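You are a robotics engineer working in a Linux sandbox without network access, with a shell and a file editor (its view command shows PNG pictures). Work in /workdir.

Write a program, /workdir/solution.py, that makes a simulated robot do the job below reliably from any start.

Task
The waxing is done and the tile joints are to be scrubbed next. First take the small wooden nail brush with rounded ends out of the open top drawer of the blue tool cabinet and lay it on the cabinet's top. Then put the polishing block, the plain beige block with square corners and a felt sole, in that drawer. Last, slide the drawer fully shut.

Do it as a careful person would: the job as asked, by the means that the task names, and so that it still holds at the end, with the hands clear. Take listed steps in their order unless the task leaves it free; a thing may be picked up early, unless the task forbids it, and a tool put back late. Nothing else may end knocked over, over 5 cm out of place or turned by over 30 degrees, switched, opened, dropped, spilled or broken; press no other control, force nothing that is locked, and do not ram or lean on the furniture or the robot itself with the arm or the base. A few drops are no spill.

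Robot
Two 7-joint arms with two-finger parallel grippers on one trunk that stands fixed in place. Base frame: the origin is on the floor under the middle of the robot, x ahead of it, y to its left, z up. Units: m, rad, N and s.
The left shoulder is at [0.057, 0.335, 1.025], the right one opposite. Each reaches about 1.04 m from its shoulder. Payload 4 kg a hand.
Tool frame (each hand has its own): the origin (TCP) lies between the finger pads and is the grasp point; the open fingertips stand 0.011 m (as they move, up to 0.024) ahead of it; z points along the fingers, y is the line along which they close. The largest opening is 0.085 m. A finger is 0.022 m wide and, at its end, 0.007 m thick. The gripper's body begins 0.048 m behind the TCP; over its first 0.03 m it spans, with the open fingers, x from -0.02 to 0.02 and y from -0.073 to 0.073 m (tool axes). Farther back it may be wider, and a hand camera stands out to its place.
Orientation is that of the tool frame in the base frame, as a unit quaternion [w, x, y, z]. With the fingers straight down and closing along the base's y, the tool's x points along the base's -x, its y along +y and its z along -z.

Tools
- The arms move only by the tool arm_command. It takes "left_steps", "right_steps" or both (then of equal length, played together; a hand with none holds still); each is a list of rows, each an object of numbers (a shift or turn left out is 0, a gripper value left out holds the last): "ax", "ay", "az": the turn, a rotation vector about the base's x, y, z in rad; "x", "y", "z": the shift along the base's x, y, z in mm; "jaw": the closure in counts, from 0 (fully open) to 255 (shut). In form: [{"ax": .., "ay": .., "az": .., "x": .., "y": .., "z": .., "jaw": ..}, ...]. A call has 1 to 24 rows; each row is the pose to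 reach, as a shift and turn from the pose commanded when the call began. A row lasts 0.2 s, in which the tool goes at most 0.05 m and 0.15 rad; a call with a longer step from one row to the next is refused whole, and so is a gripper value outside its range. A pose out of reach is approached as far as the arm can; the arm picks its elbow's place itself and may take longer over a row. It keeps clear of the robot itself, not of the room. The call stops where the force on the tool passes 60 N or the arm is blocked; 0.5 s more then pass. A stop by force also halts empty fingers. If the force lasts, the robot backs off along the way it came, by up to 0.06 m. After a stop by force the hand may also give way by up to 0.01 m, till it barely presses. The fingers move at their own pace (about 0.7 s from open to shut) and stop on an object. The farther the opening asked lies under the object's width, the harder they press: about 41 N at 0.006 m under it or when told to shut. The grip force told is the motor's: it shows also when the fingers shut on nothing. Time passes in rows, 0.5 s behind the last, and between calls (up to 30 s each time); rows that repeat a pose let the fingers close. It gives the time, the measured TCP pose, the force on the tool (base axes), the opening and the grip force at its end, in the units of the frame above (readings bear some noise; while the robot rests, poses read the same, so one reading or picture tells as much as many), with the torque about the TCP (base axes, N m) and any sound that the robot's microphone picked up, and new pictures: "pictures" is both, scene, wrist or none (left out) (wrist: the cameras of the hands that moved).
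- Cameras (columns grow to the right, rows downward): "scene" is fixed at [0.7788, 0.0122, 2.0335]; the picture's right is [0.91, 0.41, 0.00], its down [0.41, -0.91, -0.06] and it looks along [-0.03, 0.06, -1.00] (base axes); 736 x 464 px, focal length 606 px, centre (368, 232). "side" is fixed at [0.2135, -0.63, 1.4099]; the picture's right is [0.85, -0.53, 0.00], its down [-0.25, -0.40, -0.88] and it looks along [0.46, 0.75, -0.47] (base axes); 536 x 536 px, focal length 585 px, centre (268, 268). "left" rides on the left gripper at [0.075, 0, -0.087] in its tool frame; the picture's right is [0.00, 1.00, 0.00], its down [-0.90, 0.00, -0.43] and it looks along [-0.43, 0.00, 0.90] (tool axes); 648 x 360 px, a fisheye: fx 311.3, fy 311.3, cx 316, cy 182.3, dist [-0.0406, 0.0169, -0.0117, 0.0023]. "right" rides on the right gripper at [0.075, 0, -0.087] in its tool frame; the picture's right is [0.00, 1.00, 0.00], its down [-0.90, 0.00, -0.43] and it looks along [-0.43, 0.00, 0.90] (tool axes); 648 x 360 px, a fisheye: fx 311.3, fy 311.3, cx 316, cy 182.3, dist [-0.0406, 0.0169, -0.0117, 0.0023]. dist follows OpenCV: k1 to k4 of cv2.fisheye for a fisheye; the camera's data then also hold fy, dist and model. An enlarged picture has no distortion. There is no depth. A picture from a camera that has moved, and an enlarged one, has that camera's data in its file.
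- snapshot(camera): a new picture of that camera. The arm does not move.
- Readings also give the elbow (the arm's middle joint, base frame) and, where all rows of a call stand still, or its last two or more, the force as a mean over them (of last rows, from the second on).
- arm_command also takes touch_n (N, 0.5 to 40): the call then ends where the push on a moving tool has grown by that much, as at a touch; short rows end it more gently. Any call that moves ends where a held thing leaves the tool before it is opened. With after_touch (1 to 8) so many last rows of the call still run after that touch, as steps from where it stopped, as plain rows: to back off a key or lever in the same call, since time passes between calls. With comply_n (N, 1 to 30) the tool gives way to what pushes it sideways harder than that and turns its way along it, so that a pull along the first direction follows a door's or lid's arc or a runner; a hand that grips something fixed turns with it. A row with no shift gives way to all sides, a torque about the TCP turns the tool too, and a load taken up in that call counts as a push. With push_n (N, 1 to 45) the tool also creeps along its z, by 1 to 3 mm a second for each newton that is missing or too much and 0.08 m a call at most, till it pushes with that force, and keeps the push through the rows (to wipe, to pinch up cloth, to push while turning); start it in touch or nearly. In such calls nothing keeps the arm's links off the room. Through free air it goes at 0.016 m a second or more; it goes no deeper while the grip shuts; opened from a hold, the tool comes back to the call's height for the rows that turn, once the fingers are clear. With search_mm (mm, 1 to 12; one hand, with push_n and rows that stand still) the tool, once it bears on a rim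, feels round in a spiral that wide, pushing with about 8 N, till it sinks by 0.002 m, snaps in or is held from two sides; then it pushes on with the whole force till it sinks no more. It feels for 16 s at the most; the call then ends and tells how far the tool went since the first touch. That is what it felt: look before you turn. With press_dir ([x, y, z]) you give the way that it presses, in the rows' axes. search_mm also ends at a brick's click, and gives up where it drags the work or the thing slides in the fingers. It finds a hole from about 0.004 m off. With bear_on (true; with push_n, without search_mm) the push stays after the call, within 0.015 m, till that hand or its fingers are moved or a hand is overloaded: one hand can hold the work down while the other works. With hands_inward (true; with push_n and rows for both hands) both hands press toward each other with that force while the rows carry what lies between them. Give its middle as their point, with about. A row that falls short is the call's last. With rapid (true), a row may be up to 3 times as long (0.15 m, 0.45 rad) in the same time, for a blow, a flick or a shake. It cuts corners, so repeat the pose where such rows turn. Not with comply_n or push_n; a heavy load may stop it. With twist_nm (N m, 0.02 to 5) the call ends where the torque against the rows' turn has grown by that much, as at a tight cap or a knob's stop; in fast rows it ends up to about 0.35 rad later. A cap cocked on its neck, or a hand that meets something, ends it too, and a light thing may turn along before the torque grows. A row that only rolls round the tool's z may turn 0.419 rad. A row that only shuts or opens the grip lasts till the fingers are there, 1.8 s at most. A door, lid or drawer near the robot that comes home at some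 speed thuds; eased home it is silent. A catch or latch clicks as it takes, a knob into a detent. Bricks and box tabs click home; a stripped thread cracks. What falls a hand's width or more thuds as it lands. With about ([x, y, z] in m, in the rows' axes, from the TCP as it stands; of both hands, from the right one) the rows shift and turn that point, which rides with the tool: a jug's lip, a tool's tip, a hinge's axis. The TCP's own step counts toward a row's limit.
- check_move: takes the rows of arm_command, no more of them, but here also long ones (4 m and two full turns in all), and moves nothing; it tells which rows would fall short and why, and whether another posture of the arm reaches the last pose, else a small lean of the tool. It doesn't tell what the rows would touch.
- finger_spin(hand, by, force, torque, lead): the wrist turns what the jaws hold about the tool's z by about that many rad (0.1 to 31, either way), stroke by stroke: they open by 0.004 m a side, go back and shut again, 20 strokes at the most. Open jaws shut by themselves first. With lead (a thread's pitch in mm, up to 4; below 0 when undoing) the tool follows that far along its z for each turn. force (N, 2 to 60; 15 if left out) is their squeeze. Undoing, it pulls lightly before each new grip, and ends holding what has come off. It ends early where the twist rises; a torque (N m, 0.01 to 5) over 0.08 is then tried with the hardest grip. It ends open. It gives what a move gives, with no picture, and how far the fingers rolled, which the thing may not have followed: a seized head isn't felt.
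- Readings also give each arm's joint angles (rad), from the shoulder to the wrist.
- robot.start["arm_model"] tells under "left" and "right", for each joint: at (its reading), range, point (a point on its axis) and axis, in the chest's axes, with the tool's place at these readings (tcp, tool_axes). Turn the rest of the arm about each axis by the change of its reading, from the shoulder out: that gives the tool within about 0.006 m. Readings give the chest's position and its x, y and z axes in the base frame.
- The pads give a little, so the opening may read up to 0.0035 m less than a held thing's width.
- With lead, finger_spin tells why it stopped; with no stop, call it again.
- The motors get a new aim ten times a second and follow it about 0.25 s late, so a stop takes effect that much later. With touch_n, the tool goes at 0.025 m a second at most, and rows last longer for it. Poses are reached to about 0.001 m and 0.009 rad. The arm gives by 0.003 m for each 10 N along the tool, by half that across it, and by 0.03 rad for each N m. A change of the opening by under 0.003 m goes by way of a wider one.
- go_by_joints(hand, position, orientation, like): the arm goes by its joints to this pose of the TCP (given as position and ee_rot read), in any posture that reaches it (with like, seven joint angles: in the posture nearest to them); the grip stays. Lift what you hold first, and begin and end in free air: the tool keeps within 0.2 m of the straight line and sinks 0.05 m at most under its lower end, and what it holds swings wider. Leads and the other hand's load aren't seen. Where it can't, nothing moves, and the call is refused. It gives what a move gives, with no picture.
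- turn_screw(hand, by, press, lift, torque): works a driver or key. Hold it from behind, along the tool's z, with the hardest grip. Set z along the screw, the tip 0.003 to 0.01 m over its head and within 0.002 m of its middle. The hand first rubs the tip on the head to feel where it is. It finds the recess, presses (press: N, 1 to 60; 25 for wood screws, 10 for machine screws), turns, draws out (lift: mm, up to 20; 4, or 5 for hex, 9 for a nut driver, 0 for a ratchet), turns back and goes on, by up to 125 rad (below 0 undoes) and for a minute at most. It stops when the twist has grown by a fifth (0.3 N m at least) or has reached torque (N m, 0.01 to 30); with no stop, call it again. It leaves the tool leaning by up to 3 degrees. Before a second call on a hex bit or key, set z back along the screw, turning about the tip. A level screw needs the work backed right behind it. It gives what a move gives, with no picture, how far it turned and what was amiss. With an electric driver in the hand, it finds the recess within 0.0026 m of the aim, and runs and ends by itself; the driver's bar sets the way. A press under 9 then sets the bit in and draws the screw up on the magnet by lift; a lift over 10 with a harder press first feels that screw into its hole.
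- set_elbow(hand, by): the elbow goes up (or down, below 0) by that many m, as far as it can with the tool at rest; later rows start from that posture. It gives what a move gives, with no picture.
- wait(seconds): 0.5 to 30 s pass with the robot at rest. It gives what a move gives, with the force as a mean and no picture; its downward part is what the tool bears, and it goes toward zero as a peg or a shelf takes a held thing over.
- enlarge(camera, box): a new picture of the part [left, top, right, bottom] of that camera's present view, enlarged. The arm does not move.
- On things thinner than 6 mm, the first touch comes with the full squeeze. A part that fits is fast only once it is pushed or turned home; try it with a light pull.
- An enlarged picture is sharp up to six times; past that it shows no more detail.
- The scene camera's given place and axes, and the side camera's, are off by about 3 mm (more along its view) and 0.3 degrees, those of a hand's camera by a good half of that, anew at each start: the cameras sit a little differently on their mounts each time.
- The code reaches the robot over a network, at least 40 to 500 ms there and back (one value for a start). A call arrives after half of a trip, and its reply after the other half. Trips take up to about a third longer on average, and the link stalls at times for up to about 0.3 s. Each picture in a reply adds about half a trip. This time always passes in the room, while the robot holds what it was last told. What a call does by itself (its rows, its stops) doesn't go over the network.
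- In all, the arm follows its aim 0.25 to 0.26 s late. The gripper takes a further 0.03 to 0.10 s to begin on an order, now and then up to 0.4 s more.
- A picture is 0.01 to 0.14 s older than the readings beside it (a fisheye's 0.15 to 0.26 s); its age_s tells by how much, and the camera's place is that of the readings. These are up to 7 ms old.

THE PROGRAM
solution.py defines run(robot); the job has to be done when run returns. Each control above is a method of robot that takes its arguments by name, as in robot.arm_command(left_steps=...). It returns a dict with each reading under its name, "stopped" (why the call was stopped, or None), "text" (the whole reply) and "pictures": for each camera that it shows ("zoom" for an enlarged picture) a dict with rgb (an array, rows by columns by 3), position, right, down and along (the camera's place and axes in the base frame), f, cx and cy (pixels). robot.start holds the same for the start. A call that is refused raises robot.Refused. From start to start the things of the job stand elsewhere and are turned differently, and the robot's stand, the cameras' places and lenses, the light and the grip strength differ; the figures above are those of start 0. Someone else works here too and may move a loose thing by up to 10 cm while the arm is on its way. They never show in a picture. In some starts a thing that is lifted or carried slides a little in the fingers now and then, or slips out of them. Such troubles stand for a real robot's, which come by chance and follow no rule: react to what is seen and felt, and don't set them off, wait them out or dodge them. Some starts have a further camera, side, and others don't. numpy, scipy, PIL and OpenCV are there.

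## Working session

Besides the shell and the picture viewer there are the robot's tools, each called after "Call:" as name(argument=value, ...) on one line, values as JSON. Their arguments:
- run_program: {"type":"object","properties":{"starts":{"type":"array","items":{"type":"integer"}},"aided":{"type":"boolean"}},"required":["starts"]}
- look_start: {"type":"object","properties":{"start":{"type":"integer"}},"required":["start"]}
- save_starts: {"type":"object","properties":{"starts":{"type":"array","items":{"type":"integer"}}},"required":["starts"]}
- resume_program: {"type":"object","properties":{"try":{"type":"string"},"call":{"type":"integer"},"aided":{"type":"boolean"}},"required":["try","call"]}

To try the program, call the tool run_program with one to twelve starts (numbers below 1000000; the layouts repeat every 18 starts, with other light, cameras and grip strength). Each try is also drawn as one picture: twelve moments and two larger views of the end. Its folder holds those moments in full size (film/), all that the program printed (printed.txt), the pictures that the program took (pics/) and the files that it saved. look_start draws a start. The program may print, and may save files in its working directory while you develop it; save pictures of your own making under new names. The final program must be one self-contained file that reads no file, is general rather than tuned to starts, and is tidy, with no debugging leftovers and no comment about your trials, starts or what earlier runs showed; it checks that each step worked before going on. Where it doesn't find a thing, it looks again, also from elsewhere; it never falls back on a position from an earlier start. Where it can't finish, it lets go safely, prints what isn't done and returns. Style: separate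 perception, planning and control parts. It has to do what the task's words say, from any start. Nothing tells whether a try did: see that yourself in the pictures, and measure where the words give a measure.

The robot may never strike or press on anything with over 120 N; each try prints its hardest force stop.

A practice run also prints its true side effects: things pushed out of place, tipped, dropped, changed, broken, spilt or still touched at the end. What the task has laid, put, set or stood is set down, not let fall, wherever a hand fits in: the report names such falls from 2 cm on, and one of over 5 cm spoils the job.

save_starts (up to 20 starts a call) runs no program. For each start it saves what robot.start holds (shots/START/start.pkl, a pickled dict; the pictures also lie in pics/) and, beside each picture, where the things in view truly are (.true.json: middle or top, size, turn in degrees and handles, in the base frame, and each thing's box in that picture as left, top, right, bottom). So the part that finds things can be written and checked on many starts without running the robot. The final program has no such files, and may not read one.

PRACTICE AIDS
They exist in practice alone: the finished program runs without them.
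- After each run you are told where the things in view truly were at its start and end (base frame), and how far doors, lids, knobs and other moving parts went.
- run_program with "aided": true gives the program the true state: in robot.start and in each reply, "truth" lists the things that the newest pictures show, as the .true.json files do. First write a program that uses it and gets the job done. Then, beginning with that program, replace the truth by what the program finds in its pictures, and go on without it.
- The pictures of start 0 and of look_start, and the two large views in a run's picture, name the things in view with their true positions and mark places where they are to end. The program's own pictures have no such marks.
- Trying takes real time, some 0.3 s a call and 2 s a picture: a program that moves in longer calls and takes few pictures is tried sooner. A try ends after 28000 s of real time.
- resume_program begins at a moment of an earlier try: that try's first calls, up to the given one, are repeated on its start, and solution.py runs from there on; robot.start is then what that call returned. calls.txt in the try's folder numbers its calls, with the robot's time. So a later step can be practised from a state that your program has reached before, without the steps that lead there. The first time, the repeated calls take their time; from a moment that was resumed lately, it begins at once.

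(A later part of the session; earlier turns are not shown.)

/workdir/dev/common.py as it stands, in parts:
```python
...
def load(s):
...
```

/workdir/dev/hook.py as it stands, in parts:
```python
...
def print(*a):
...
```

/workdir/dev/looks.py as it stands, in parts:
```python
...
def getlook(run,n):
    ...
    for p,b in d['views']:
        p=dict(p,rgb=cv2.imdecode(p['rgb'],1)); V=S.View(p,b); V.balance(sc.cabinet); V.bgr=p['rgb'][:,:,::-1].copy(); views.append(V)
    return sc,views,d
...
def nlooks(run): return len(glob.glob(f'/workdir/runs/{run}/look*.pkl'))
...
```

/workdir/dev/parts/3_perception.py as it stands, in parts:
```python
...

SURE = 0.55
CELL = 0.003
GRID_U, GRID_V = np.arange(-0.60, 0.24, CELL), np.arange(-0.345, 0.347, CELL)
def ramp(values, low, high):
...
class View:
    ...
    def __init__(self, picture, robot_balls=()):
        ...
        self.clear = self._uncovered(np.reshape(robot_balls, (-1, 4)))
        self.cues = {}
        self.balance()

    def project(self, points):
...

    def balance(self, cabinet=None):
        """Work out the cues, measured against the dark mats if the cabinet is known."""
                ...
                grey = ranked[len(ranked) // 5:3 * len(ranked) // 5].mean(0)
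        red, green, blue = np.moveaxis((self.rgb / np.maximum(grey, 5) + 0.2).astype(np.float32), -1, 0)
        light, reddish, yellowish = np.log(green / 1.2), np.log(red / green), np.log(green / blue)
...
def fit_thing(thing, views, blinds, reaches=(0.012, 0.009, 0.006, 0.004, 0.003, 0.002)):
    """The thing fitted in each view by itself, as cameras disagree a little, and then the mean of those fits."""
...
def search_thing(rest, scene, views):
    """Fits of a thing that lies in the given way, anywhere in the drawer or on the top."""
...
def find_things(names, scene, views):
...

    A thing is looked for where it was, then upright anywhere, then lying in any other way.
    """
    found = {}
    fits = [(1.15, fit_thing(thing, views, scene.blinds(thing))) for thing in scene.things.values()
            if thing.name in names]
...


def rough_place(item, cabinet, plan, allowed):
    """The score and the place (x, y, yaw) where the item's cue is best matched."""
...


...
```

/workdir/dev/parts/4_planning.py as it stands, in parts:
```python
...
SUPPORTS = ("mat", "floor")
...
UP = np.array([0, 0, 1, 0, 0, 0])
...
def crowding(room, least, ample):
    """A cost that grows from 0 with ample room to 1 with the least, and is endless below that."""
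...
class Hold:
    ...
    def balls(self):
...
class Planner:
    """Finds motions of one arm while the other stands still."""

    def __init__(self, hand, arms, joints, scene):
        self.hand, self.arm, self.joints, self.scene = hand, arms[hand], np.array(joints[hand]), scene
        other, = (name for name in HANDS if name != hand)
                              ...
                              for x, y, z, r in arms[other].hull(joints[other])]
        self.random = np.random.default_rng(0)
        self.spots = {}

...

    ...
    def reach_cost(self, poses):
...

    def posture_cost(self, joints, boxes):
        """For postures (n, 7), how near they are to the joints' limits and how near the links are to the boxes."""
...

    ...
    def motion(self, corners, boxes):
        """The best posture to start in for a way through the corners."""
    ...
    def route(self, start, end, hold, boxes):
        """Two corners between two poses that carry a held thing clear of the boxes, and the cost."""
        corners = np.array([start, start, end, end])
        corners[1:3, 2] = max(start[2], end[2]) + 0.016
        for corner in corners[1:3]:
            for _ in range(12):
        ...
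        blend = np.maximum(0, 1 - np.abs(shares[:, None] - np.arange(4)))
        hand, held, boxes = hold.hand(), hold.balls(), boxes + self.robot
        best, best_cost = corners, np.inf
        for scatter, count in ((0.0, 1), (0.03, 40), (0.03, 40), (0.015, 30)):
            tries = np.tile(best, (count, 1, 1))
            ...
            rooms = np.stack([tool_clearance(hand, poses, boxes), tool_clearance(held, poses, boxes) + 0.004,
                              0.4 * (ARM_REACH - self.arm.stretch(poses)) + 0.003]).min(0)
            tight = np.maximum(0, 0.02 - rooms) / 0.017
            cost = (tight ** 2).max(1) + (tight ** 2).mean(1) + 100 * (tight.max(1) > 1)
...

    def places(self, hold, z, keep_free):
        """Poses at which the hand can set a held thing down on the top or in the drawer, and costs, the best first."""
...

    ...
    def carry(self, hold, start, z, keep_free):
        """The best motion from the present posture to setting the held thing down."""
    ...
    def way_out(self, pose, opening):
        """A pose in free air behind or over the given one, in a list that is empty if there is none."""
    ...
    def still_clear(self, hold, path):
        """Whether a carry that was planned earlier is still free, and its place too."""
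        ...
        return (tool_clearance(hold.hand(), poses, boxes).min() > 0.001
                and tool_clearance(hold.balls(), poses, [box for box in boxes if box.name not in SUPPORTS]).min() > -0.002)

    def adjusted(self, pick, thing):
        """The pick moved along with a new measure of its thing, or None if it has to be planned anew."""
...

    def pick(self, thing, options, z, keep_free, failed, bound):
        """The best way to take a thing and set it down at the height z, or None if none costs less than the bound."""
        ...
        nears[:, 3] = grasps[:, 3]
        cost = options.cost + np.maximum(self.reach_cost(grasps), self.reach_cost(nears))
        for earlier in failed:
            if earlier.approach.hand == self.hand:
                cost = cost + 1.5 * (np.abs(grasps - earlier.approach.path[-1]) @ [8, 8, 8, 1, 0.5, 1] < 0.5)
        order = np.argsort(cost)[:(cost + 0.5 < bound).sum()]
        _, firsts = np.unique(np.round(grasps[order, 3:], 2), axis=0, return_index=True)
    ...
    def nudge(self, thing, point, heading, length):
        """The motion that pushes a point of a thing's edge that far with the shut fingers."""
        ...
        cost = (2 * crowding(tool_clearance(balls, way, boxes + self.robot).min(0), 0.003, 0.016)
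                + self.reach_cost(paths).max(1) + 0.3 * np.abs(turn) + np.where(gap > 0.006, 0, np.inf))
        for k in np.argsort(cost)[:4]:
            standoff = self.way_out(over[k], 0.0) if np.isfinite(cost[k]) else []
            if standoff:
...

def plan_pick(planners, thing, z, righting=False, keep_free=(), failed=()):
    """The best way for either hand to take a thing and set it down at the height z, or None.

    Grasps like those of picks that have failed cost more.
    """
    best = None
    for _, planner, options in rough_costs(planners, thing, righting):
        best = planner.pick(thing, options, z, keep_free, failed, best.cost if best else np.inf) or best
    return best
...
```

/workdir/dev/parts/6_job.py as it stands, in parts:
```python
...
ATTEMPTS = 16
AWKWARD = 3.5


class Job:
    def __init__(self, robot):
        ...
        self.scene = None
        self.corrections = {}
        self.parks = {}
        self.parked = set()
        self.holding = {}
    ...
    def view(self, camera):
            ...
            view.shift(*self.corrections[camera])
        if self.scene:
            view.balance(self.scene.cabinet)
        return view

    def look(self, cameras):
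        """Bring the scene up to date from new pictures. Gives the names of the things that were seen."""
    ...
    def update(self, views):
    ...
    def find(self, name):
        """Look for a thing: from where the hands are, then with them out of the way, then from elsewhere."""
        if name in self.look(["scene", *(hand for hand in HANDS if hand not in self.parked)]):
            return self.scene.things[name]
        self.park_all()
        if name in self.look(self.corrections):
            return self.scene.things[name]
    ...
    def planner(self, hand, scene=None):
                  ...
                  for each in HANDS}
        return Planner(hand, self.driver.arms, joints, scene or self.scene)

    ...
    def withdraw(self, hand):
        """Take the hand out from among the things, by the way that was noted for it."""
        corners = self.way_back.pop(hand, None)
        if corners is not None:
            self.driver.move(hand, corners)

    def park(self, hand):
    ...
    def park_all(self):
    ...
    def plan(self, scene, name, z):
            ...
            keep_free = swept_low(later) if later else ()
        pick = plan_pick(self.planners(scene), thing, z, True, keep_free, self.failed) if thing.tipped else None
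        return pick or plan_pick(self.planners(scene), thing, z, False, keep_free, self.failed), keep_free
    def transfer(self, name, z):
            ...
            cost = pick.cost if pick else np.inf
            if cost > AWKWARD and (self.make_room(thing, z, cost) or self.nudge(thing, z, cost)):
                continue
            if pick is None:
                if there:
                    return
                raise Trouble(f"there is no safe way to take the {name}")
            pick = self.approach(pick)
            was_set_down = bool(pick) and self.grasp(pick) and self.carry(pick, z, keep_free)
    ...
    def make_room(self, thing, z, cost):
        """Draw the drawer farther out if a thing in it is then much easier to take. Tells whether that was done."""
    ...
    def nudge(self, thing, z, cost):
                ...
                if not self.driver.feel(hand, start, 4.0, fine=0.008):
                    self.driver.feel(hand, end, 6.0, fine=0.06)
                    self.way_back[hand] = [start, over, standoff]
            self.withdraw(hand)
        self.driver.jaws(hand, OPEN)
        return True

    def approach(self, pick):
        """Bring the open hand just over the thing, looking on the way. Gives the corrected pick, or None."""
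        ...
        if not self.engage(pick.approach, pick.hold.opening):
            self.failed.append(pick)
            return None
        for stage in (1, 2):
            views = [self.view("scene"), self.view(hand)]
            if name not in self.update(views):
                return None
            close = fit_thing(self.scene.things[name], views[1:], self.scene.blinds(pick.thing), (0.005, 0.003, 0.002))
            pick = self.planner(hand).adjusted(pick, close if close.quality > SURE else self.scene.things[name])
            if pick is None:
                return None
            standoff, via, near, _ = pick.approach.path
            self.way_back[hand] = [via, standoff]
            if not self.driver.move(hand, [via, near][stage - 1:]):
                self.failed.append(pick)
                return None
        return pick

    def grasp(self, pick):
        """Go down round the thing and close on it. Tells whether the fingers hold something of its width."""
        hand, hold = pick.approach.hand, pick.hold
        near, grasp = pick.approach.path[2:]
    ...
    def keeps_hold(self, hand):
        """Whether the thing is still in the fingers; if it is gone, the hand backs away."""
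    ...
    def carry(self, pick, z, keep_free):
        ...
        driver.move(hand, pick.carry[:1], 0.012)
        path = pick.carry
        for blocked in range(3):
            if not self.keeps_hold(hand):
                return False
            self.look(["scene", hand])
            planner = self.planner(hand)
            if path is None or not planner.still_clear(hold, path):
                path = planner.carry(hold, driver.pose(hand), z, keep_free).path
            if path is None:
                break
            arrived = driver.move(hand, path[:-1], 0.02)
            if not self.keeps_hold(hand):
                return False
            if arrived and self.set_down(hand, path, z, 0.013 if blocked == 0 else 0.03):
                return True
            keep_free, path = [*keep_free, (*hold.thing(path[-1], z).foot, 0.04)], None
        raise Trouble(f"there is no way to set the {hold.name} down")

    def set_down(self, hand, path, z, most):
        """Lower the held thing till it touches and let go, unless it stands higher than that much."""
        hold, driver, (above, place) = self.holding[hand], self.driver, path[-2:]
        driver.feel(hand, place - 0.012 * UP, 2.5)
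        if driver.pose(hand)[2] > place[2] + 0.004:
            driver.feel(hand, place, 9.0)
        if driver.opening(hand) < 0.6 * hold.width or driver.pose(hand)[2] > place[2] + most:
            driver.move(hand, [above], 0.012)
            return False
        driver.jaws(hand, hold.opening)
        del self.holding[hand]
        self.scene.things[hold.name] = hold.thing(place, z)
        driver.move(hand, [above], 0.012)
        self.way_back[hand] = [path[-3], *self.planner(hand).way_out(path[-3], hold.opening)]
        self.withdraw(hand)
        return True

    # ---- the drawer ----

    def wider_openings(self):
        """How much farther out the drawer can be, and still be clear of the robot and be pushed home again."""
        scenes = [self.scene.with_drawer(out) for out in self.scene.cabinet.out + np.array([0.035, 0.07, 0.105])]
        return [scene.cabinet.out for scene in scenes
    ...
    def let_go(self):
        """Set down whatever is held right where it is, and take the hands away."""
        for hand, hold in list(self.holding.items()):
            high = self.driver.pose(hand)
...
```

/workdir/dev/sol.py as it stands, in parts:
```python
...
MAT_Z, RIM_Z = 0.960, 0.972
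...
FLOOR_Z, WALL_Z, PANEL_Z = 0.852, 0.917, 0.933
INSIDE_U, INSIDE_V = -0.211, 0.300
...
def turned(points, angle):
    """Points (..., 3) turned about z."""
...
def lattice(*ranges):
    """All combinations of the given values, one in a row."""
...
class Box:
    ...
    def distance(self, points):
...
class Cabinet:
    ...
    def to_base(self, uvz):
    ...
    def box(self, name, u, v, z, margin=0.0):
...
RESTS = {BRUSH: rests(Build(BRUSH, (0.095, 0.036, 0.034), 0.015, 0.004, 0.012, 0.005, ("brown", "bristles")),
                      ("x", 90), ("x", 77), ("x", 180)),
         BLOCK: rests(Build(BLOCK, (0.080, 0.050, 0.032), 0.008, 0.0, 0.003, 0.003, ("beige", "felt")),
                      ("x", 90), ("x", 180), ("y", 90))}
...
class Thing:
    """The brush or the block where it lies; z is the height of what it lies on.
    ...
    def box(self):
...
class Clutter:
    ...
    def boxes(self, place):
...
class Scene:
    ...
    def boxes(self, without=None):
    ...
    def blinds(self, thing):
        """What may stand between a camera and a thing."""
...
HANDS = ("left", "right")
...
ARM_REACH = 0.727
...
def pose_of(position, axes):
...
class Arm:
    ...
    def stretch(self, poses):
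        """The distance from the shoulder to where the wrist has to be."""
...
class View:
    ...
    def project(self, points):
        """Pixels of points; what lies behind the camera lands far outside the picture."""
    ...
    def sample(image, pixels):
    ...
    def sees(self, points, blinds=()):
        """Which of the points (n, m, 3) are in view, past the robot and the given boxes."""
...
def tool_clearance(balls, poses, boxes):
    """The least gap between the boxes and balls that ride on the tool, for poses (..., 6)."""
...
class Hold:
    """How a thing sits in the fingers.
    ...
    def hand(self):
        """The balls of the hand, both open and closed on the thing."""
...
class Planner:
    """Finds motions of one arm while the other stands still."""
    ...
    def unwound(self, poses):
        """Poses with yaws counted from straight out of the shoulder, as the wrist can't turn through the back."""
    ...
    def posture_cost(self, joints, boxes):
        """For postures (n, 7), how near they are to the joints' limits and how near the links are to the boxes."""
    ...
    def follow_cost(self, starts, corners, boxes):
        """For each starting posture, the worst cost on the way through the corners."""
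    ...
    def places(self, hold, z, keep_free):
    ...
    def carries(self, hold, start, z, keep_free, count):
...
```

View /workdir/dev/m0.png

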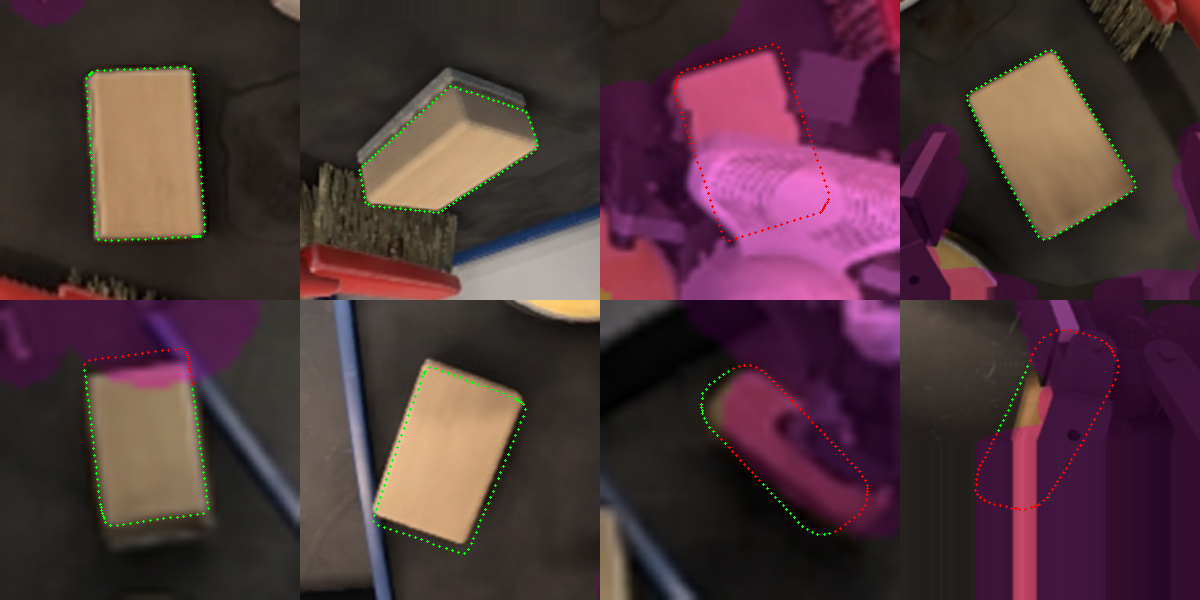

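```bash
cd /workdir; export OMP_NUM_THREADS=1; cat > dev/t_col.py <<'EOF'
from looks import *
import multiprocessing as mp
np.set_printoptions(precision=2,suppress=True,linewidth=200)
TN={S.BRUSH:'nail brush',S.BLOCK:'felt polishing block'}
def one(run):
    out={}
    for n in range(2,nlooks(run)+1):
        sc,views,d=getlook(run,n)
        for V in views:
            # recompute raw cues
            across=np.linspace(-.28,.28,40); spots=sc.cabinet.to_base(np.vstack([S.lattice(np.linspace(-.2,.2,30),across,[.96]),S.lattice(np.linspace(S.INSIDE_U-sc.cabinet.out+.03,-.2,10),across,[.852])]))[None]
            col=V.sample(V.rgb,V.project(spots))[V.sees(spots)]
            if len(col)<=20: continue
            r=col[np.argsort(col.sum(1))]; grey=r[len(r)//5:3*len(r)//5].mean(0)
            for k in TN:
                g=d['truth'].get(TN[k])
                if not g or g['tilt']>3 or k in d['holding']: continue
                t=S.Thing(S.RESTS[k][0],*g['centre'][:2],.852 if g['centre'][2]<.93 else .96,np.radians(g['yaw']))
                pts=(t.foot+S.turned(S.lattice(np.linspace(-.3,.3,5),(-.2,0,.2),[1])*t.rest.size,t.yaw))[None]
                ok=V.sees(pts,sc.blinds(t))[0]
                if ok.sum()<8: continue
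                c=np.median(V.sample(V.rgb,V.project(pts))[0][ok],0)/np.maximum(grey,5)+.2
                out.setdefault((k[:4],'hand' if V.fisheye else 'fix'),[]).append((np.log(c[1]/1.2),np.log(c[0]/c[1]),np.log(c[1]/c[2]),np.log(c[0]/c[2])))
    return run,out
if __name__=='__main__':
    runs=[os.path.basename(p) for a in sys.argv[1:] for p in sorted(glob.glob('/workdir/runs/'+a))]
    for run,out in mp.Pool(2).imap(one,runs):
        print(run[-8:],' | '.join(f'{k[0]}-{k[1]} w{np.min(v,0)[3]:.2f}-{np.max(v,0)[3]:.2f} l{np.min(v,0)[0]:.1f}-{np.max(v,0)[0]:.1f}' for k,v in sorted(out.items())))
EOF
python dev/t_col.py '009*' '014*' '015*'
```

```text
9_start1 nail-fix w0.49-0.51 l0.9-1.0 | nail-hand w0.47-0.53 l0.8-1.0 | poli-fix w0.27-0.31 l1.0-1.1 | poli-hand w0.29-0.29 l1.2-1.2
9_start2 nail-fix w0.46-0.49 l1.0-1.0 | nail-hand w0.59-0.60 l1.1-1.2 | poli-fix w0.31-0.33 l1.0-1.1 | poli-hand w0.29-0.32 l1.1-1.2
9_start3 nail-fix w0.45-0.54 l0.8-0.9 | nail-hand w0.48-0.63 l0.9-1.1 | poli-fix w0.29-0.31 l0.7-1.0 | poli-hand w0.23-0.42 l0.9-1.2
9_start5 nail-fix w0.44-0.50 l0.9-1.0 | nail-hand w0.48-0.54 l0.9-1.1 | poli-fix w0.28-0.36 l0.7-1.1 | poli-hand w0.30-0.37 l0.8-1.1
9_start6 nail-fix w0.50-0.56 l0.8-1.1 | nail-hand w0.48-0.54 l0.9-1.0 | poli-fix w0.33-0.40 l0.9-1.1 | poli-hand w0.17-0.31 l1.1-1.2
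9_start7 nail-fix w0.55-0.61 l1.0-1.1 | nail-hand w0.54-0.67 l0.7-1.2 | poli-fix w0.32-0.34 l1.0-1.2 | poli-hand w0.31-0.35 l0.8-1.2
9_start8 nail-fix w0.48-0.50 l1.0-1.0 | nail-hand w0.56-0.67 l0.9-1.1 | poli-fix w0.30-0.33 l0.9-1.0 | poli-hand w0.29-0.30 l1.1-1.2
9_start9 nail-fix w0.50-0.57 l0.8-1.0 | nail-hand w0.54-0.61 l0.8-1.1 | poli-fix w0.28-0.30 l1.0-1.0 | poli-hand w0.22-0.30 l1.0-1.2
4_start1 nail-fix w0.49-0.56 l0.9-1.0 | nail-hand w0.48-0.58 l0.7-1.1 | poli-fix w0.28-0.35 l0.7-1.1 | poli-hand w0.26-0.33 l0.8-1.2
4_start2 nail-fix w0.46-0.55 l0.7-1.0 | nail-hand w0.54-0.61 l0.9-1.1 | poli-fix w0.27-0.34 l1.0-1.2 | poli-hand w0.17-0.37 l0.8-1.3
4_start3 nail-fix w0.46-0.54 l0.6-0.9 | nail-hand w0.52-0.62 l0.7-1.1 | poli-fix w0.27-0.32 l0.9-1.0 | poli-hand w0.27-0.34 l1.0-1.2
4_start8 nail-fix w0.48-0.49 l1.0-1.0 | nail-hand w0.56-0.61 l0.9-1.1 | poli-fix w0.30-0.33 l0.8-1.0 | poli-hand w0.28-0.32 l0.8-1.2
_start10 nail-fix w0.51-0.66 l0.6-1.0 | nail-hand w0.41-0.64 l0.7-1.0 | poli-fix w0.34-0.36 l0.8-1.1 | poli-hand w0.10-0.38 l0.8-1.2
_start11 nail-fix w0.52-0.54 l0.9-1.1 | nail-hand w0.51-0.60 l0.6-1.0 | poli-fix w0.34-0.36 l1.0-1.1 | poli-hand w0.17-0.43 l1.1-1.2
_start12 nail-fix w0.48-0.62 l0.7-1.0 | nail-hand w0.49-0.62 l0.9-1.0 | poli-fix w0.32-0.38 l0.9-1.1 | poli-hand w0.18-0.32 l1.1-1.2
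_start13 nail-fix w0.48-0.57 l1.0-1.1 | nail-hand w0.46-0.61 l0.9-1.2 | poli-fix w0.25-0.31 l1.0-1.3 | poli-hand w0.21-0.32 l1.0-1.2
_start14 nail-fix w0.43-0.55 l0.8-1.0 | nail-hand w0.50-0.62 l0.7-1.1 | poli-fix w0.26-0.31 l1.0-1.1 | poli-hand w0.26-0.32 l1.1-1.2
_start15 nail-fix w0.53-0.60 l0.9-1.1 | nail-hand w0.45-0.50 l0.9-1.1 | poli-fix w0.34-0.35 l1.1-1.2 | poli-hand w0.19-0.33 l1.0-1.2
_start16 nail-fix w0.45-0.62 l0.9-1.1 | nail-hand w0.51-0.58 l0.9-1.1 | poli-fix w0.29-0.36 l1.0-1.1 | poli-hand w0.14-0.30 l1.1-1.2
_start17 nail-fix w0.50-0.60 l0.8-1.0 | nail-hand w0.40-0.58 l0.6-1.1 | poli-fix w0.34-0.36 l0.9-1.0 | poli-hand w0.19-0.33 l0.6-1.2
```

```bash
cd /workdir; export OMP_NUM_THREADS=1; cat > dev/t_col2.py <<'EOF'
from looks import *
np.set_printoptions(precision=2,suppress=True,linewidth=200)
TN={S.BRUSH:'nail brush',S.BLOCK:'felt polishing block'}
for run in sys.argv[1:]:
    print(run)
    for n in range(2,min(19,nlooks(run)+1)):
        sc,views,d=getlook(run,n)
        for V in views:
            if not V.fisheye: continue
            across=np.linspace(-.28,.28,40); line=''
            for sp in (S.lattice(np.linspace(-.2,.2,30),across,[.96]),S.lattice(np.linspace(S.INSIDE_U-sc.cabinet.out+.03,-.2,10),across,[.852])):
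                spots=sc.cabinet.to_base(sp)[None]; col=V.sample(V.rgb,V.project(spots))[V.sees(spots)]
                if len(col)>20:
                    r=col[np.argsort(col.sum(1))]; g=r[len(r)//5:3*len(r)//5].mean(0); line+=f' n{len(col):4d} {g.round(0)} w{np.log(g[0]/g[2]):.2f}'
                else: line+=' '*30
            g=d['truth'].get(TN[S.BLOCK]); t=S.Thing(S.RESTS[S.BLOCK][0],*g['centre'][:2],.852 if g['centre'][2]<.93 else .96,np.radians(g['yaw']))
            pts=(t.foot+S.turned(S.lattice(np.linspace(-.3,.3,5),(-.2,0,.2),[1])*t.rest.size,t.yaw))[None]; ok=V.sees(pts,sc.blinds(t))[0]
            if ok.sum()>=8 and not d['holding']:
                c=np.median(V.sample(V.rgb,V.project(pts))[0][ok],0); h='L' if np.linalg.norm(V.eye-d['reading']['left_position'])<.15 else 'R'
                print(n,h,line,'| block',c.round(0),f'w{np.log(c[0]/c[2]):.2f}')
EOF
python dev/t_col2.py 015_start10 015_start11 015_start16
```

```text
015_start10
2 L  n1185 [52. 48. 43.] w0.18 n 149 [59. 56. 53.] w0.11 | block [219. 178. 132.] w0.51
3 L  n1185 [46. 42. 38.] w0.19 n 150 [52. 49. 47.] w0.11 | block [197. 160. 118.] w0.51
4 R  n 162 [55. 49. 45.] w0.20 n 246 [65. 60. 59.] w0.09 | block [179. 140. 104.] w0.54
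7 R  n 465 [54. 46. 41.] w0.26 n 180 [63. 58. 56.] w0.13 | block [210. 166. 124.] w0.52
8 R  n 465 [51. 44. 39.] w0.26 n 180 [61. 55. 53.] w0.14 | block [202. 159. 119.] w0.53
9 R  n 292 [51. 44. 40.] w0.26 n 183 [67. 68. 76.] w-0.12 | block [198. 157. 117.] w0.53
12 R  n 530 [56. 48. 42.] w0.29 n 326 [68. 63. 62.] w0.09 | block [213. 168. 127.] w0.52
13 R  n 530 [51. 43. 38.] w0.29 n 329 [61. 57. 56.] w0.09 | block [195. 154. 115.] w0.52
14 R  n 483 [52. 44. 39.] w0.29 n 209 [90. 82. 78.] w0.14 | block [213. 167. 125.] w0.53
15 R  n 483 [49. 41. 36.] w0.30 n 209 [85. 78. 74.] w0.14 | block [202. 159. 119.] w0.53
16 R  n 479 [55. 47. 41.] w0.30 n 303 [69. 65. 64.] w0.07 | block [226. 179. 136.] w0.51
17 R  n 527 [57. 48. 43.] w0.29 n 316 [70. 66. 66.] w0.06 | block [233. 185. 140.] w0.51
18 R  n 462 [47. 40. 35.] w0.29 n 288 [64. 60. 60.] w0.06 | block [210. 166. 127.] w0.50
015_start11
2 R  n1175 [62. 56. 51.] w0.19 n 149 [65. 61. 58.] w0.11 | block [242. 193. 142.] w0.53
3 R  n1174 [59. 53. 48.] w0.19 n 148 [62. 58. 55.] w0.11 | block [232. 185. 136.] w0.53
4 L  n 249 [47. 43. 38.] w0.22 n 320 [49. 50. 53.] w-0.08 | block [194. 157. 114.] w0.53
9 L  n 714 [47. 43. 38.] w0.22                               | block [189. 153. 110.] w0.54
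10 L  n 486 [48. 39. 33.] w0.37                               | block [171. 137.  98.] w0.56
11 L  n 488 [49. 41. 34.] w0.37                               | block [176. 141. 101.] w0.55
13 L  n 704 [44. 40. 35.] w0.22                               | block [179. 144. 104.] w0.54
14 L  n 483 [46. 37. 32.] w0.37                               | block [165. 132.  95.] w0.55
15 L  n 483 [45. 37. 31.] w0.38                               | block [163. 130.  93.] w0.56
17 L  n 709 [47. 43. 38.] w0.22                               | block [188. 152. 110.] w0.54
18 L  n 482 [47. 38. 32.] w0.38                               | block [169. 135.  97.] w0.56
015_start16
2 R  n1168 [59. 50. 44.] w0.29 n 149 [59. 52. 49.] w0.20 | block [234. 180. 128.] w0.60
3 R  n1174 [56. 48. 41.] w0.30 n 150 [57. 51. 47.] w0.19 | block [223. 171. 121.] w0.61
11 L  n 890 [53. 49. 45.] w0.17                               | block [215. 177. 133.] w0.48
12 L  n 891 [52. 47. 44.] w0.18                               | block [210. 173. 129.] w0.49
13 L  n 514 [57. 50. 42.] w0.31                               | block [204. 168. 126.] w0.48
14 L  n 514 [59. 52. 44.] w0.30                               | block [210. 173. 130.] w0.48
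16 L  n 533 [51. 44. 37.] w0.33                               | block [184. 150. 113.] w0.49
17 L  n 533 [55. 47. 40.] w0.32                               | block [194. 159. 120.] w0.48
```

```bash
cd /workdir; export OMP_NUM_THREADS=1; cat > dev/t_col3.py <<'EOF'
from looks import *
import multiprocessing as mp
np.set_printoptions(precision=2,suppress=True,linewidth=200)
TN={S.BRUSH:'nail brush',S.BLOCK:'felt polishing block'}
def one(run):
    out=[]
    for n in range(2,min(20,nlooks(run)+1)):
        sc,views,d=getlook(run,n)
        for V in views:
            spots=sc.cabinet.to_base(S.lattice(np.linspace(-.2,.2,30),np.linspace(-.28,.28,40),[.96]))[None]; col=V.sample(V.rgb,V.project(spots))[V.sees(spots)]
            if len(col)>1000:
                r=col[np.argsort(col.sum(1))]; g=r[len(r)//5:3*len(r)//5].mean(0); out.append(('mat',V.fisheye,np.log(g[0]/g[1]),np.log(g[1]/g[2])))
            for k in TN:
                g=d['truth'].get(TN[k])
                if not g or k in d['holding']: continue
                kind=k[:4] if g['tilt']<3 else 'felt' if g['tilt']>175 and k==S.BLOCK else None
                if not kind: continue
                t=S.Thing(S.RESTS[k][0],*g['centre'][:2],.852 if g['centre'][2]<.93 else .96,np.radians(g['yaw']))
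                pts=(t.foot+S.turned(S.lattice(np.linspace(-.3,.3,5),(-.2,0,.2),[1])*t.rest.size,t.yaw))[None]; ok=V.sees(pts,sc.blinds(t))[0]
                if ok.sum()>=8:
                    c=np.median(V.sample(V.rgb,V.project(pts))[0][ok],0); out.append((kind,V.fisheye,np.log(c[0]/c[1]),np.log(c[1]/c[2])))
    return out
if __name__=='__main__':
    runs=[os.path.basename(p) for a in sys.argv[1:] for p in sorted(glob.glob('/workdir/runs/'+a))]
    R=sum(mp.Pool(2).map(one,runs),[])
    for kind in ('mat','poli','nail','felt'):
        for f in (False,True):
            a=np.array([r[2:] for r in R if r[0]==kind and r[1]==f])
            if len(a): print(kind,'hand' if f else 'fix ',len(a),'rg',np.percentile(a[:,0],[0,5,50,95,100]),'gb',np.percentile(a[:,1],[0,5,50,95,100]),'w',np.percentile(a.sum(1),[0,5,50,95,100]))
EOF
python dev/t_col3.py '009*' '010*' '014*' '015*'
```

```text
mat fix  245 rg [0.02 0.03 0.11 0.16 0.17] gb [-0.    0.01  0.07  0.13  0.14] w [0.03 0.04 0.17 0.29 0.3 ]
mat hand 49 rg [-0.    0.03  0.12  0.18  0.19] gb [-0.03  0.02  0.08  0.14  0.19] w [-0.03  0.05  0.19  0.3   0.35]
poli fix  255 rg [0.14 0.15 0.23 0.26 0.3 ] gb [0.2  0.2  0.28 0.34 0.35] w [0.34 0.35 0.51 0.6  0.65]
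poli hand 168 rg [0.07 0.15 0.23 0.29 0.3 ] gb [0.17 0.22 0.29 0.33 0.35] w [0.29 0.37 0.51 0.59 0.62]
nail fix  209 rg [0.21 0.26 0.32 0.38 0.4 ] gb [0.31 0.37 0.43 0.49 0.51] w [0.52 0.63 0.76 0.86 0.89]
nail hand 135 rg [0.23 0.25 0.32 0.39 0.41] gb [0.34 0.37 0.44 0.51 0.56] w [0.58 0.62 0.76 0.89 0.93]
```

```bash
cd /workdir; export OMP_NUM_THREADS=1; sed -n 8,24p runs/015_start15/log.txt | cut -c1-170; tail -9 runs/015_start17/log.txt | cut -c1-170; grep -h -A1 "feel True.*touch open 0.0[3-5]" runs/01[45]*/log.txt | grep "feel" | awk '{print $2,$4,$5,$6,$7}' | tr -d '[]' | awk '{printf "%s %s; ", $1, $4}'; cat > dev/t_x.py <<'EOF'
from looks import *
from t_plan import *
sc,views,d=getlook('015_start12',17); st,_=load(12); A=arms(st); r=d['reading']
J={h:np.array(r[h+'_joint angles']) for h in S.HANDS}; P=S.Planner('left',A,J,sc)
hold=S.Hold(S.RESTS[S.BLOCK][0],np.radians(60),.018,.0168,.085)
w,x,y,z=r['left_ee_rot']; pose=S.pose_of(r['left_position'],S.Rotation.from_quat([x,y,z,w]).as_matrix()); print(pose,J)
ps,c=P.places(hold,S.FLOOR_Z,()); print(len(c),c[:5])
for path,cost in P.carries(hold,P.unwound(pose),S.FLOOR_Z,(),6): print(path[-1],cost,P.follow_cost(P.joints[None],path,sc.boxes(hold.name)))
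print(P.posture_cost(P.joints[None],sc.boxes(hold.name)), S.tool_clearance(hold.hand(),pose,sc.boxes(hold.name)))
EOF
python dev/t_x.py
```

```text
[61] look5 1.0s ['N0 [-0.359  0.087  0.852] yaw97.1 q1.00 ERR(-0.3,-2.9,0.1)', 'P0 [-0.042 -0.159  0.96 ] yaw49.7 q1.00 ERR(0.1,0.3,-0.3)'] {}
[63] approach 2s -> left c0.5 yaw97 sk-0 t0 r0 ah0 z28 o71 -> [0.362 0.814 0.988 1.007]
    feel False miss [ 0.03  -1.169  0.956] F[-0.4, 0.0, -0.4]  open 0.0704 
    jaws left 0.000 -> 0.0357 F[-0.9, 0.4, 0.0] grip 24.9
[68] grasp 0s -> True
[72] look6 1.0s ['P0 [-0.042 -0.159  0.96 ] yaw49.8 q1.00 ERR(0.1,0.3,-0.2)'] {}
    feel True miss [-0.15   0.308 29.656] F[-0.5, -0.3, 0.7] stopped in row 7 (left hand): touch open 0.0361 
    feel True miss [-0.45   0.408 17.456] F[-0.5, -1.0, 1.1] stopped in row 6 (left hand): touch open 0.0361 
[86] set_down 0s -> False
[88] look7 1.0s ['P0 [-0.042 -0.159  0.96 ] yaw49.7 q1.00 ERR(-0.0,0.2,-0.3)'] {}
    feel True miss [ 0.358 -0.053 33.756] F[-0.7, 0.1, -0.9] stopped in row 5 (left hand): touch open 0.0361 
    feel True miss [ 0.558 -0.853 19.956] F[0.1, -0.4, 0.7] stopped in row 6 (left hand): touch open 0.0361 
    jaws left 0.071 -> 0.07 F[-0.3, -0.6, 0.5] grip 0.0
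[106] set_down 0s -> True
[106] carry 3s -> True
[108] look8 1.0s ['N0 [-0.159 -0.164  0.96 ] yaw129.0 q1.00 ERR(1.3,-1.6,-1.0)', 'P0 [-0.042 -0.159  0.96 ] yaw49.7 q0.84 ERR(0.2,0.0,-0.3)'] {}
[112] look9 1.1s ['N0 [-0.159 -0.164  0.96 ] yaw129.0 q1.00 ERR(1.2,-1.5,-1.0)', 'P0 [-0.042 -0.159  0.96 ] yaw49.7 q0.83 ERR(0.2,0.1,-0.3)'] {}
[191] carry 1s -> True
[192] look19 1.1s ['N0 [-0.147 -0.091  0.96 ] yaw-33.9 q0.89 ERR(1.0,1.3,0.1)', 'P0 [-0.335 -0.134  0.852] yaw-10.4 q1.00 ERR(1.0,1.7,-0.4)'] {}
    jaws right 0.000 -> 0.0001 F[0.0, 0.0, 0.1] grip 21.1
    feel False miss [-0.697 -0.335 -0.212] F[-0.1, -0.3, 0.5]  open 0.0001 
    PLAY FAILED miss [-0.363  5.489  0.888] None open 0.0001 q[ 0.164  0.459  0.155  1.742  0.436  1.004 -1.838] {}
    feel False miss [-0.363  5.489  0.888] F[-1.7, 9.3, 2.8]  open 0.0001 click
    PLAY FAILED miss [-0.249 -6.1   -0.8  ] None open 0.0001 q[ 0.239  0.471  0.113  1.726  0.449  1.059 -1.951] {}
    drawer (np.float64(0.001015629657467413), np.float64(0.21673088814273025))
[226] shut_drawer 0s -> None
True 11.864; True 16.944; True 12.469; True 13.549; True 13.769; True 13.452; True 13.096; True 17.061; False 4.261; True 16.691; False 3.991; True 12.696; True 10.779; True 14.465; True 26.659; True 14.459; True 47.8; True 11.191; True 14.154; True 13.895; True 13.445; True 29.656; True 17.456; True 33.756; True 19.956; True 13.196; True 10.295; True 12.364; True 20.949; True 7.249; [ 0.66 -0.05  0.92 -0.93  1.04 -0.  ] {'left': array([-0.1 ,  0.91, -0.75,  1.74,  0.43, -0.23,  0.33]), 'right': array([-0.29, -0.05,  0.09,  1.07,  0.01,  1.85, -0.01])}
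4 [0.05 0.24 0.49 0.82]
[ 0.66 -0.05  0.88 -0.93  1.05  0.  ] 0.07030634814418603 [0.6]
[ 0.65  0.03  0.88 -0.84  1.05  0.  ] 0.3644570807315577 [inf]
[0.02] 0.029124402212946175
```

```bash
cd /workdir; python - <<'EOF'
def sub(s,a,b,n=1):
    assert s.count(a)>=1, a
    return s.replace(a,b) if n==0 else s.replace(a,b,n)
p='dev/parts/3_perception.py'; s=open(p).read()
s=sub(s,'''        self.cues = {}
        self.balance()
''','''        self.cues, self.tint = {}, np.ones(3)
        self.balance()
''')
a=s.index('    def balance(self, cabinet=None):'); b=s.index('        red, green, blue = np.moveaxis(')
s=s[:a]+'''    def balance(self, cabinet=None, tint=None):
        """Work out the cues, measured against the dark mats if the cabinet is known.

        The mats are stained, so the tint known for this camera is kept unless most of them is in view.
        """
        grey = np.full(3, 0.5 * np.median(self.rgb))
        if cabinet is not None:
            across = np.linspace(-0.28, 0.28, 40)
            spots = np.vstack([lattice(np.linspace(-0.2, 0.2, 30), across, [MAT_Z]),
                               lattice(np.linspace(INSIDE_U - cabinet.out + 0.03, -0.2, 10), across, [FLOOR_Z])])
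            spots = cabinet.to_base(spots)[None]
            colours = self.sample(self.rgb, self.project(spots))[self.sees(spots)]
            if len(colours) > 20:
                ranked = colours[np.argsort(colours.sum(1))]
                grey = np.maximum(ranked[len(ranked) // 5:3 * len(ranked) // 5].mean(0), 5)
            self.tint = grey / max(grey[1], 5)
            if tint is not None:
                self.tint = tint + (self.tint - tint) * ramp(len(colours) / spots.shape[1], 0.5, 0.8)
            grey = grey[1] * self.tint
'''+s[b:]
a=s.index('    found = {}\n    fits = [(1.15'); b=s.index('def rough_place(')
s=s[:a]+'''    found, fits = {}, []
    for thing in (scene.things[name] for name in names if name in scene.things):
        fit = fit_thing(thing, views, scene.blinds(thing))
        fits.append((1.15, 0.15 * (np.linalg.norm(fit.foot - thing.foot) < 0.006), fit))
    for upright, enough in ((None, 0.95), (True, 0.85), (False, SURE)):
        fits += [(1.1 if upright else 1.0, 0.0, fit) for name in names if name not in found
                 for rest in RESTS[name] if rest.upright == upright for fit in search_thing(rest, scene, views)]
        for _, credit, fit in sorted(fits, key=lambda each: -each[0] * each[2].quality * each[2].extent):
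            if (fit.quality + credit > enough and fit.name not in found
                    and all(other.box().distance(fit.foot + [0, 0, 0.01]) > 0.006 for other in found.values())):
                found[fit.name] = fit
    return found


'''+s[b:]
s=sub(s,'''    A thing is looked for where it was, then upright anywhere, then lying in any other way.
''','''    A thing is looked for where it was, which needs less proof, then upright anywhere, then lying in any way.
''')
open(p,'w').write(s)

p='dev/parts/4_planning.py'; s=open(p).read()
s=sub(s,'''    """Finds motions of one arm while the other stands still."""

    def __init__(self, hand, arms, joints, scene):
''','''    """Finds motions of one arm while the other stands still, shunning those that have failed."""

    def __init__(self, hand, arms, joints, scene, failed=()):
''')
s=sub(s,'''        self.random = np.random.default_rng(0)
''','''        self.failed = [motion.path[-1] for motion in failed if motion.hand == hand]
        self.random = np.random.default_rng(0)
''')
s=sub(s,'''    def posture_cost(self, joints, boxes):''','''    def retry_cost(self, poses):
        """For poses (n, 6), a cost for each failed motion that was to end about there."""
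        return sum(1.5 * (np.abs(self.unwound(poses) - end) @ [8, 8, 8, 1, 0.5, 1] < 0.5) for end in self.failed)

    def posture_cost(self, joints, boxes):''')
s=sub(s,'''    def pick(self, thing, options, z, keep_free, failed, bound):''','''    def pick(self, thing, options, z, keep_free, bound):''')
s=sub(s,'''        cost = options.cost + np.maximum(self.reach_cost(grasps), self.reach_cost(nears))
        for earlier in failed:
            if earlier.approach.hand == self.hand:
                cost = cost + 1.5 * (np.abs(grasps - earlier.approach.path[-1]) @ [8, 8, 8, 1, 0.5, 1] < 0.5)
''','''        cost = options.cost + np.maximum(self.reach_cost(grasps), self.reach_cost(nears)) + self.retry_cost(grasps)
''')
s=sub(s,'''                                    [box for box in boxes if box.name not in SUPPORTS]).min()
            total = cost[k] + crowding(lifted, -0.002, 0.008)
''','''                                    [box for box in boxes if box.name not in SUPPORTS])
            total = cost[k] + crowding(lifted[1:].min() - min(lifted[0], 0.0), -0.002, 0.008)
''')
s=sub(s,'''                + self.reach_cost(paths).max(1) + 0.3 * np.abs(turn) + np.where(gap > 0.006, 0, np.inf))
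''','''                + self.reach_cost(paths).max(1) + 0.3 * np.abs(turn) + np.where(gap > 0.006, 0, np.inf)
                + 3 * self.retry_cost(end))
''')
s=sub(s,'''def plan_pick(planners, thing, z, righting=False, keep_free=(), failed=()):
    """The best way for either hand to take a thing and set it down at the height z, or None.

    Grasps like those of picks that have failed cost more.
    """
''','''def plan_pick(planners, thing, z, righting=False, keep_free=()):
    """The best way for either hand to take a thing and set it down at the height z, or None."""
''')
s=sub(s,"keep_free, failed, best.cost if best","keep_free, best.cost if best")
s=sub(s,'''        """Two corners between two poses that carry a held thing clear of the boxes, and the cost."""''',
'''        """Two corners between two poses that carry a held thing clear of the boxes, and the cost.

        Where it can be had, there is room for the thing even if it hangs lower in the fingers than it should.
        """''')
s=sub(s,'''        hand, held, boxes = hold.hand(), hold.balls(), boxes + self.robot
''','''        hand, held, boxes = hold.hand(), hold.balls(), boxes + self.robot
        sagging = held + [0, 0, 0.02, 0]
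''')
s=sub(s,'''                              0.4 * (ARM_REACH - self.arm.stretch(poses)) + 0.003]).min(0)
''','''                              np.maximum(tool_clearance(sagging, poses, boxes) + 0.014, 0.008),
                              0.4 * (ARM_REACH - self.arm.stretch(poses)) + 0.003]).min(0)
''')
open(p,'w').write(s)

p='dev/parts/6_job.py'; s=open(p).read()
s=sub(s,'''        self.corrections = {}
''','''        self.corrections = {}
        self.tints = {}
''')
s=sub(s,'''            view.balance(self.scene.cabinet)
        return view
''','''            view.balance(self.scene.cabinet, self.tints.get(camera, self.tints.get("scene")))
            self.tints[camera] = view.tint
        return view
''')
s=sub(s,'''        if name in self.look(["scene", *(hand for hand in HANDS if hand not in self.parked)]):
            return self.scene.things[name]
        self.park_all()
''','''        thing = self.look(["scene", *(hand for hand in HANDS if hand not in self.parked)]).get(name)
        if thing and thing.quality > PLAIN:
            return thing
        self.park_all()
''')
s=sub(s,"AWKWARD = 3.5\n","AWKWARD, DESPERATE = 3.5, 6.0\n")
s=sub(s,"        return Planner(hand, self.driver.arms, joints, scene or self.scene)","        return Planner(hand, self.driver.arms, joints, scene or self.scene, self.failed)")
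s=sub(s,", keep_free, self.failed)",", keep_free)",0)
s=sub(s,'''            if cost > AWKWARD and (self.make_room(thing, z, cost) or self.nudge(thing, z, cost)):
                continue
            if pick is None:
                if there:
                    return
                raise Trouble(f"there is no safe way to take the {name}")
''','''            if cost > AWKWARD and self.make_room(thing, z, cost) or cost > DESPERATE and self.nudge(thing, z, cost):
                was_set_down = False
                continue
            if pick is None:
                if there:
                    return
                raise Trouble(f"there is no safe way to take the {name}")
''')
s=sub(s,'''                    self.driver.feel(hand, end, 6.0, fine=0.06)
                    self.way_back[hand] = [start, over, standoff]
''','''                    self.driver.feel(hand, end, 6.0, fine=0.06)
                    self.way_back[hand] = [start, over, standoff]
            if np.linalg.norm(self.driver.pose(hand)[:3] - end[:3]) > 0.008:
                self.failed.append(motion)
''')
s=sub(s,"self.failed.append(pick)","self.failed.append(pick.approach)",0)
a=s.index('        for stage in (1, 2):'); b=s.index('    def grasp(self')
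s=s[:a]+'''        for stage in (1, 2):
            views = [self.view("scene"), self.view(hand)]
            thing = self.update(views).get(name)
            if thing:
                close = fit_thing(thing, views[1:], self.scene.blinds(thing), (0.005, 0.003, 0.002))
                thing = close if close.quality > SURE else thing
            corrected = thing and self.planner(hand).adjusted(pick, thing)
            if corrected:
                standoff, via, near, _ = corrected.approach.path
                self.way_back[hand] = [via, standoff]
            if not (corrected and self.driver.move(hand, [via, near][stage - 1:])):
                self.failed.append(pick.approach)
                self.withdraw(hand)
                return None
            pick = corrected
        return pick

'''+s[b:]
a=s.index('        path = pick.carry\n'); b=s.index('    # ---- the drawer ----')
s=s[:a]+'''        path = pick.carry
        for _ in range(3):
            if not self.keeps_hold(hand):
                return False
            self.look(["scene", hand])
            planner = self.planner(hand)
            if path is None or not planner.still_clear(hold, path):
                path = planner.carry(hold, driver.pose(hand), z, keep_free).path
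            if path is None:
                break
            arrived = driver.move(hand, path[:-1], 0.02)
            if not self.keeps_hold(hand):
                return False
            if arrived and self.set_down(hand, path, z):
                return True
            keep_free, path = [*keep_free, (*hold.thing(path[-1], z).foot, 0.04)], None
        if self.keeps_hold(hand):
            self.put_back(hand)
        return False

    def set_down(self, hand, path, z):
        """Lower the held thing till it touches and let go, unless it touches far too early."""
        hold, driver, (above, place) = self.holding[hand], self.driver, path[-2:]
        driver.feel(hand, place - 0.012 * UP, 2.5)
        if driver.pose(hand)[2] > place[2] + 0.006:
            driver.feel(hand, place, 9.0)
        if driver.opening(hand) < 0.6 * hold.width or driver.pose(hand)[2] > place[2] + 0.028:
            driver.move(hand, [above], 0.012)
            return False
        driver.jaws(hand, hold.opening)
        del self.holding[hand]
        self.scene.things[hold.name] = hold.thing(place, z)
        driver.move(hand, [above], 0.012)
        self.way_back[hand] = [path[-3], *self.planner(hand).way_out(path[-3], hold.opening)]
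        self.withdraw(hand)
        return True

    def put_back(self, hand):
        """Set the held thing down on what is right under it."""
        hold, high = self.holding.pop(hand), self.driver.pose(hand)
        self.driver.feel(hand, high - (high[2] - FLOOR_Z) * UP, 3.0)
        self.driver.jaws(hand, hold.opening)
        self.driver.move(hand, [high], 0.012)
        self.way_back[hand] = self.planner(hand).way_out(high, hold.opening)
        self.withdraw(hand)

'''+s[b:]
a=s.index('        for hand, hold in list(self.holding.items()):'); b=s.index('        if self.scene:\n            for hand in HANDS:\n                self.park(hand)')
s=s[:a]+'''        for hand in list(self.holding):
            self.put_back(hand)
'''+s[b:]
s=sub(s,'''        if corners is not None:
            self.driver.move(hand, corners)''','''        if corners:
            self.driver.move(hand, corners)''')
open(p,'w').write(s)
p='dev/parts/3_perception.py'; s=open(p).read()
s=sub(s,"SURE = 0.55\n","SURE, PLAIN = 0.55, 0.8\n")
open(p,'w').write(s)

p='dev/looks.py'; s=open(p).read()
s=sub(s,"V.balance(sc.cabinet);","V.balance(sc.cabinet,views[0].tint if views and V.fisheye else None);")
open(p,'w').write(s)
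EOF
sh dev/build.sh dev; export OMP_NUM_THREADS=1; time python dev/t_looks.py '015*' | tail -50
```

```text
015_start10 5 2 nail tilt 0 z 0.869 none
015_start12 15 2 nail tilt 0 z 0.977 none
015_start13 12 2 poli tilt 0 z 0.868 none
015_start14 13 2 nail tilt 0 z 0.977 none
015_start14 14 2 nail tilt 0 z 0.977 none
015_start14 15 2 nail tilt 0 z 0.977 none
015_start14 17 2 nail tilt 0 z 0.977 none
015_start14 18 2 nail tilt 0 z 0.977 none
015_start14 19 2 nail tilt 0 z 0.977 none
015_start16 5 2 nail tilt 0 z 0.869 none
015_start16 6 2 nail tilt 0 z 0.869 none
405 0.2372809423590606 2.429250955581665
('nail', 0) 192 q [0.95 1.  ] pos [2.38 4.41] yaw [0.28 1.23]
('poli', 0) 202 q [0.91 1.  ] pos [2.77 4.84] yaw [0.27 1.41]
real	0m35.298s
user	1m2.491s
sys	0m1.625s
```

```bash
cd /workdir; export OMP_NUM_THREADS=1; python dev/crop.py 015_start14:13:n 015_start14:17:n 015_start16:5:n 015_start16:6:n 015_start13:12:p 015_start12:15:n; python dev/t_looks.py '009*' '010*' '014*' | tail -22
```

```text
009_start2 7 2 nail tilt 90 z 0.87 none
009_start2 8 2 nail tilt 90 z 0.87 none
009_start2 9 1 nail tilt 90 z 0.87 none
009_start2 10 1 nail tilt 90 z 0.87 none
010_start4 6 2 nail tilt 180 z 0.869 r0 q0.89 (0.0 -4.6 0.3)
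010_start4 7 2 nail tilt 180 z 0.869 r0 q0.89 (-0.1 -4.5 0.3)
010_start4 8 2 nail tilt 180 z 0.869 r0 q1.00 (-3.4 -1.2 0.4)
010_start6 13 2 nail tilt 180 z 0.869 r0 q0.97 (0.1 -4.8 -0.5)
010_start6 17 2 nail tilt 180 z 0.869 r0 q0.92 (0.5 -5.7 -1.6)
010_start6 22 2 nail tilt 90 z 0.87 none
010_start6 23 2 nail tilt 90 z 0.87 none
014_start2 17 2 poli tilt 0 z 0.868 r2 q0.94 (-0.7 -0.5 0.5)
014_start2 19 2 poli tilt 0 z 0.868 r2 q0.66 (-1.0 -1.9 0.3)
014_start2 20 2 poli tilt 0 z 0.868 r0 q0.43 (-0.7 -1.4 0.4)
014_start8 12 2 poli tilt 0 z 0.868 r0 q0.65 (-2.8 0.1 -0.1)
433 0.44973883878716214 2.6786539554595947
('nail', 0) 150 q [0.82 1.  ] pos [2.61 5.6 ] yaw [0.53 1.92]
('nail', 1) 21 q [0.87 0.97] pos [2.8  5.64] yaw [0.34 2.2 ]
('nail', 3) 40 q [0.82 1.  ] pos [1.94 4.59] yaw [0.25 0.62]
('poli', 0) 188 q [0.89 1.  ] pos [2.21 5.17] yaw [0.5  0.98]
('poli', 1) 6 q [0.88 0.99] pos [2.   3.91] yaw [0.3  0.72]
('poli', 2) 22 q [0.92 0.99] pos [1.62 3.97] yaw [0.19 0.94]
```

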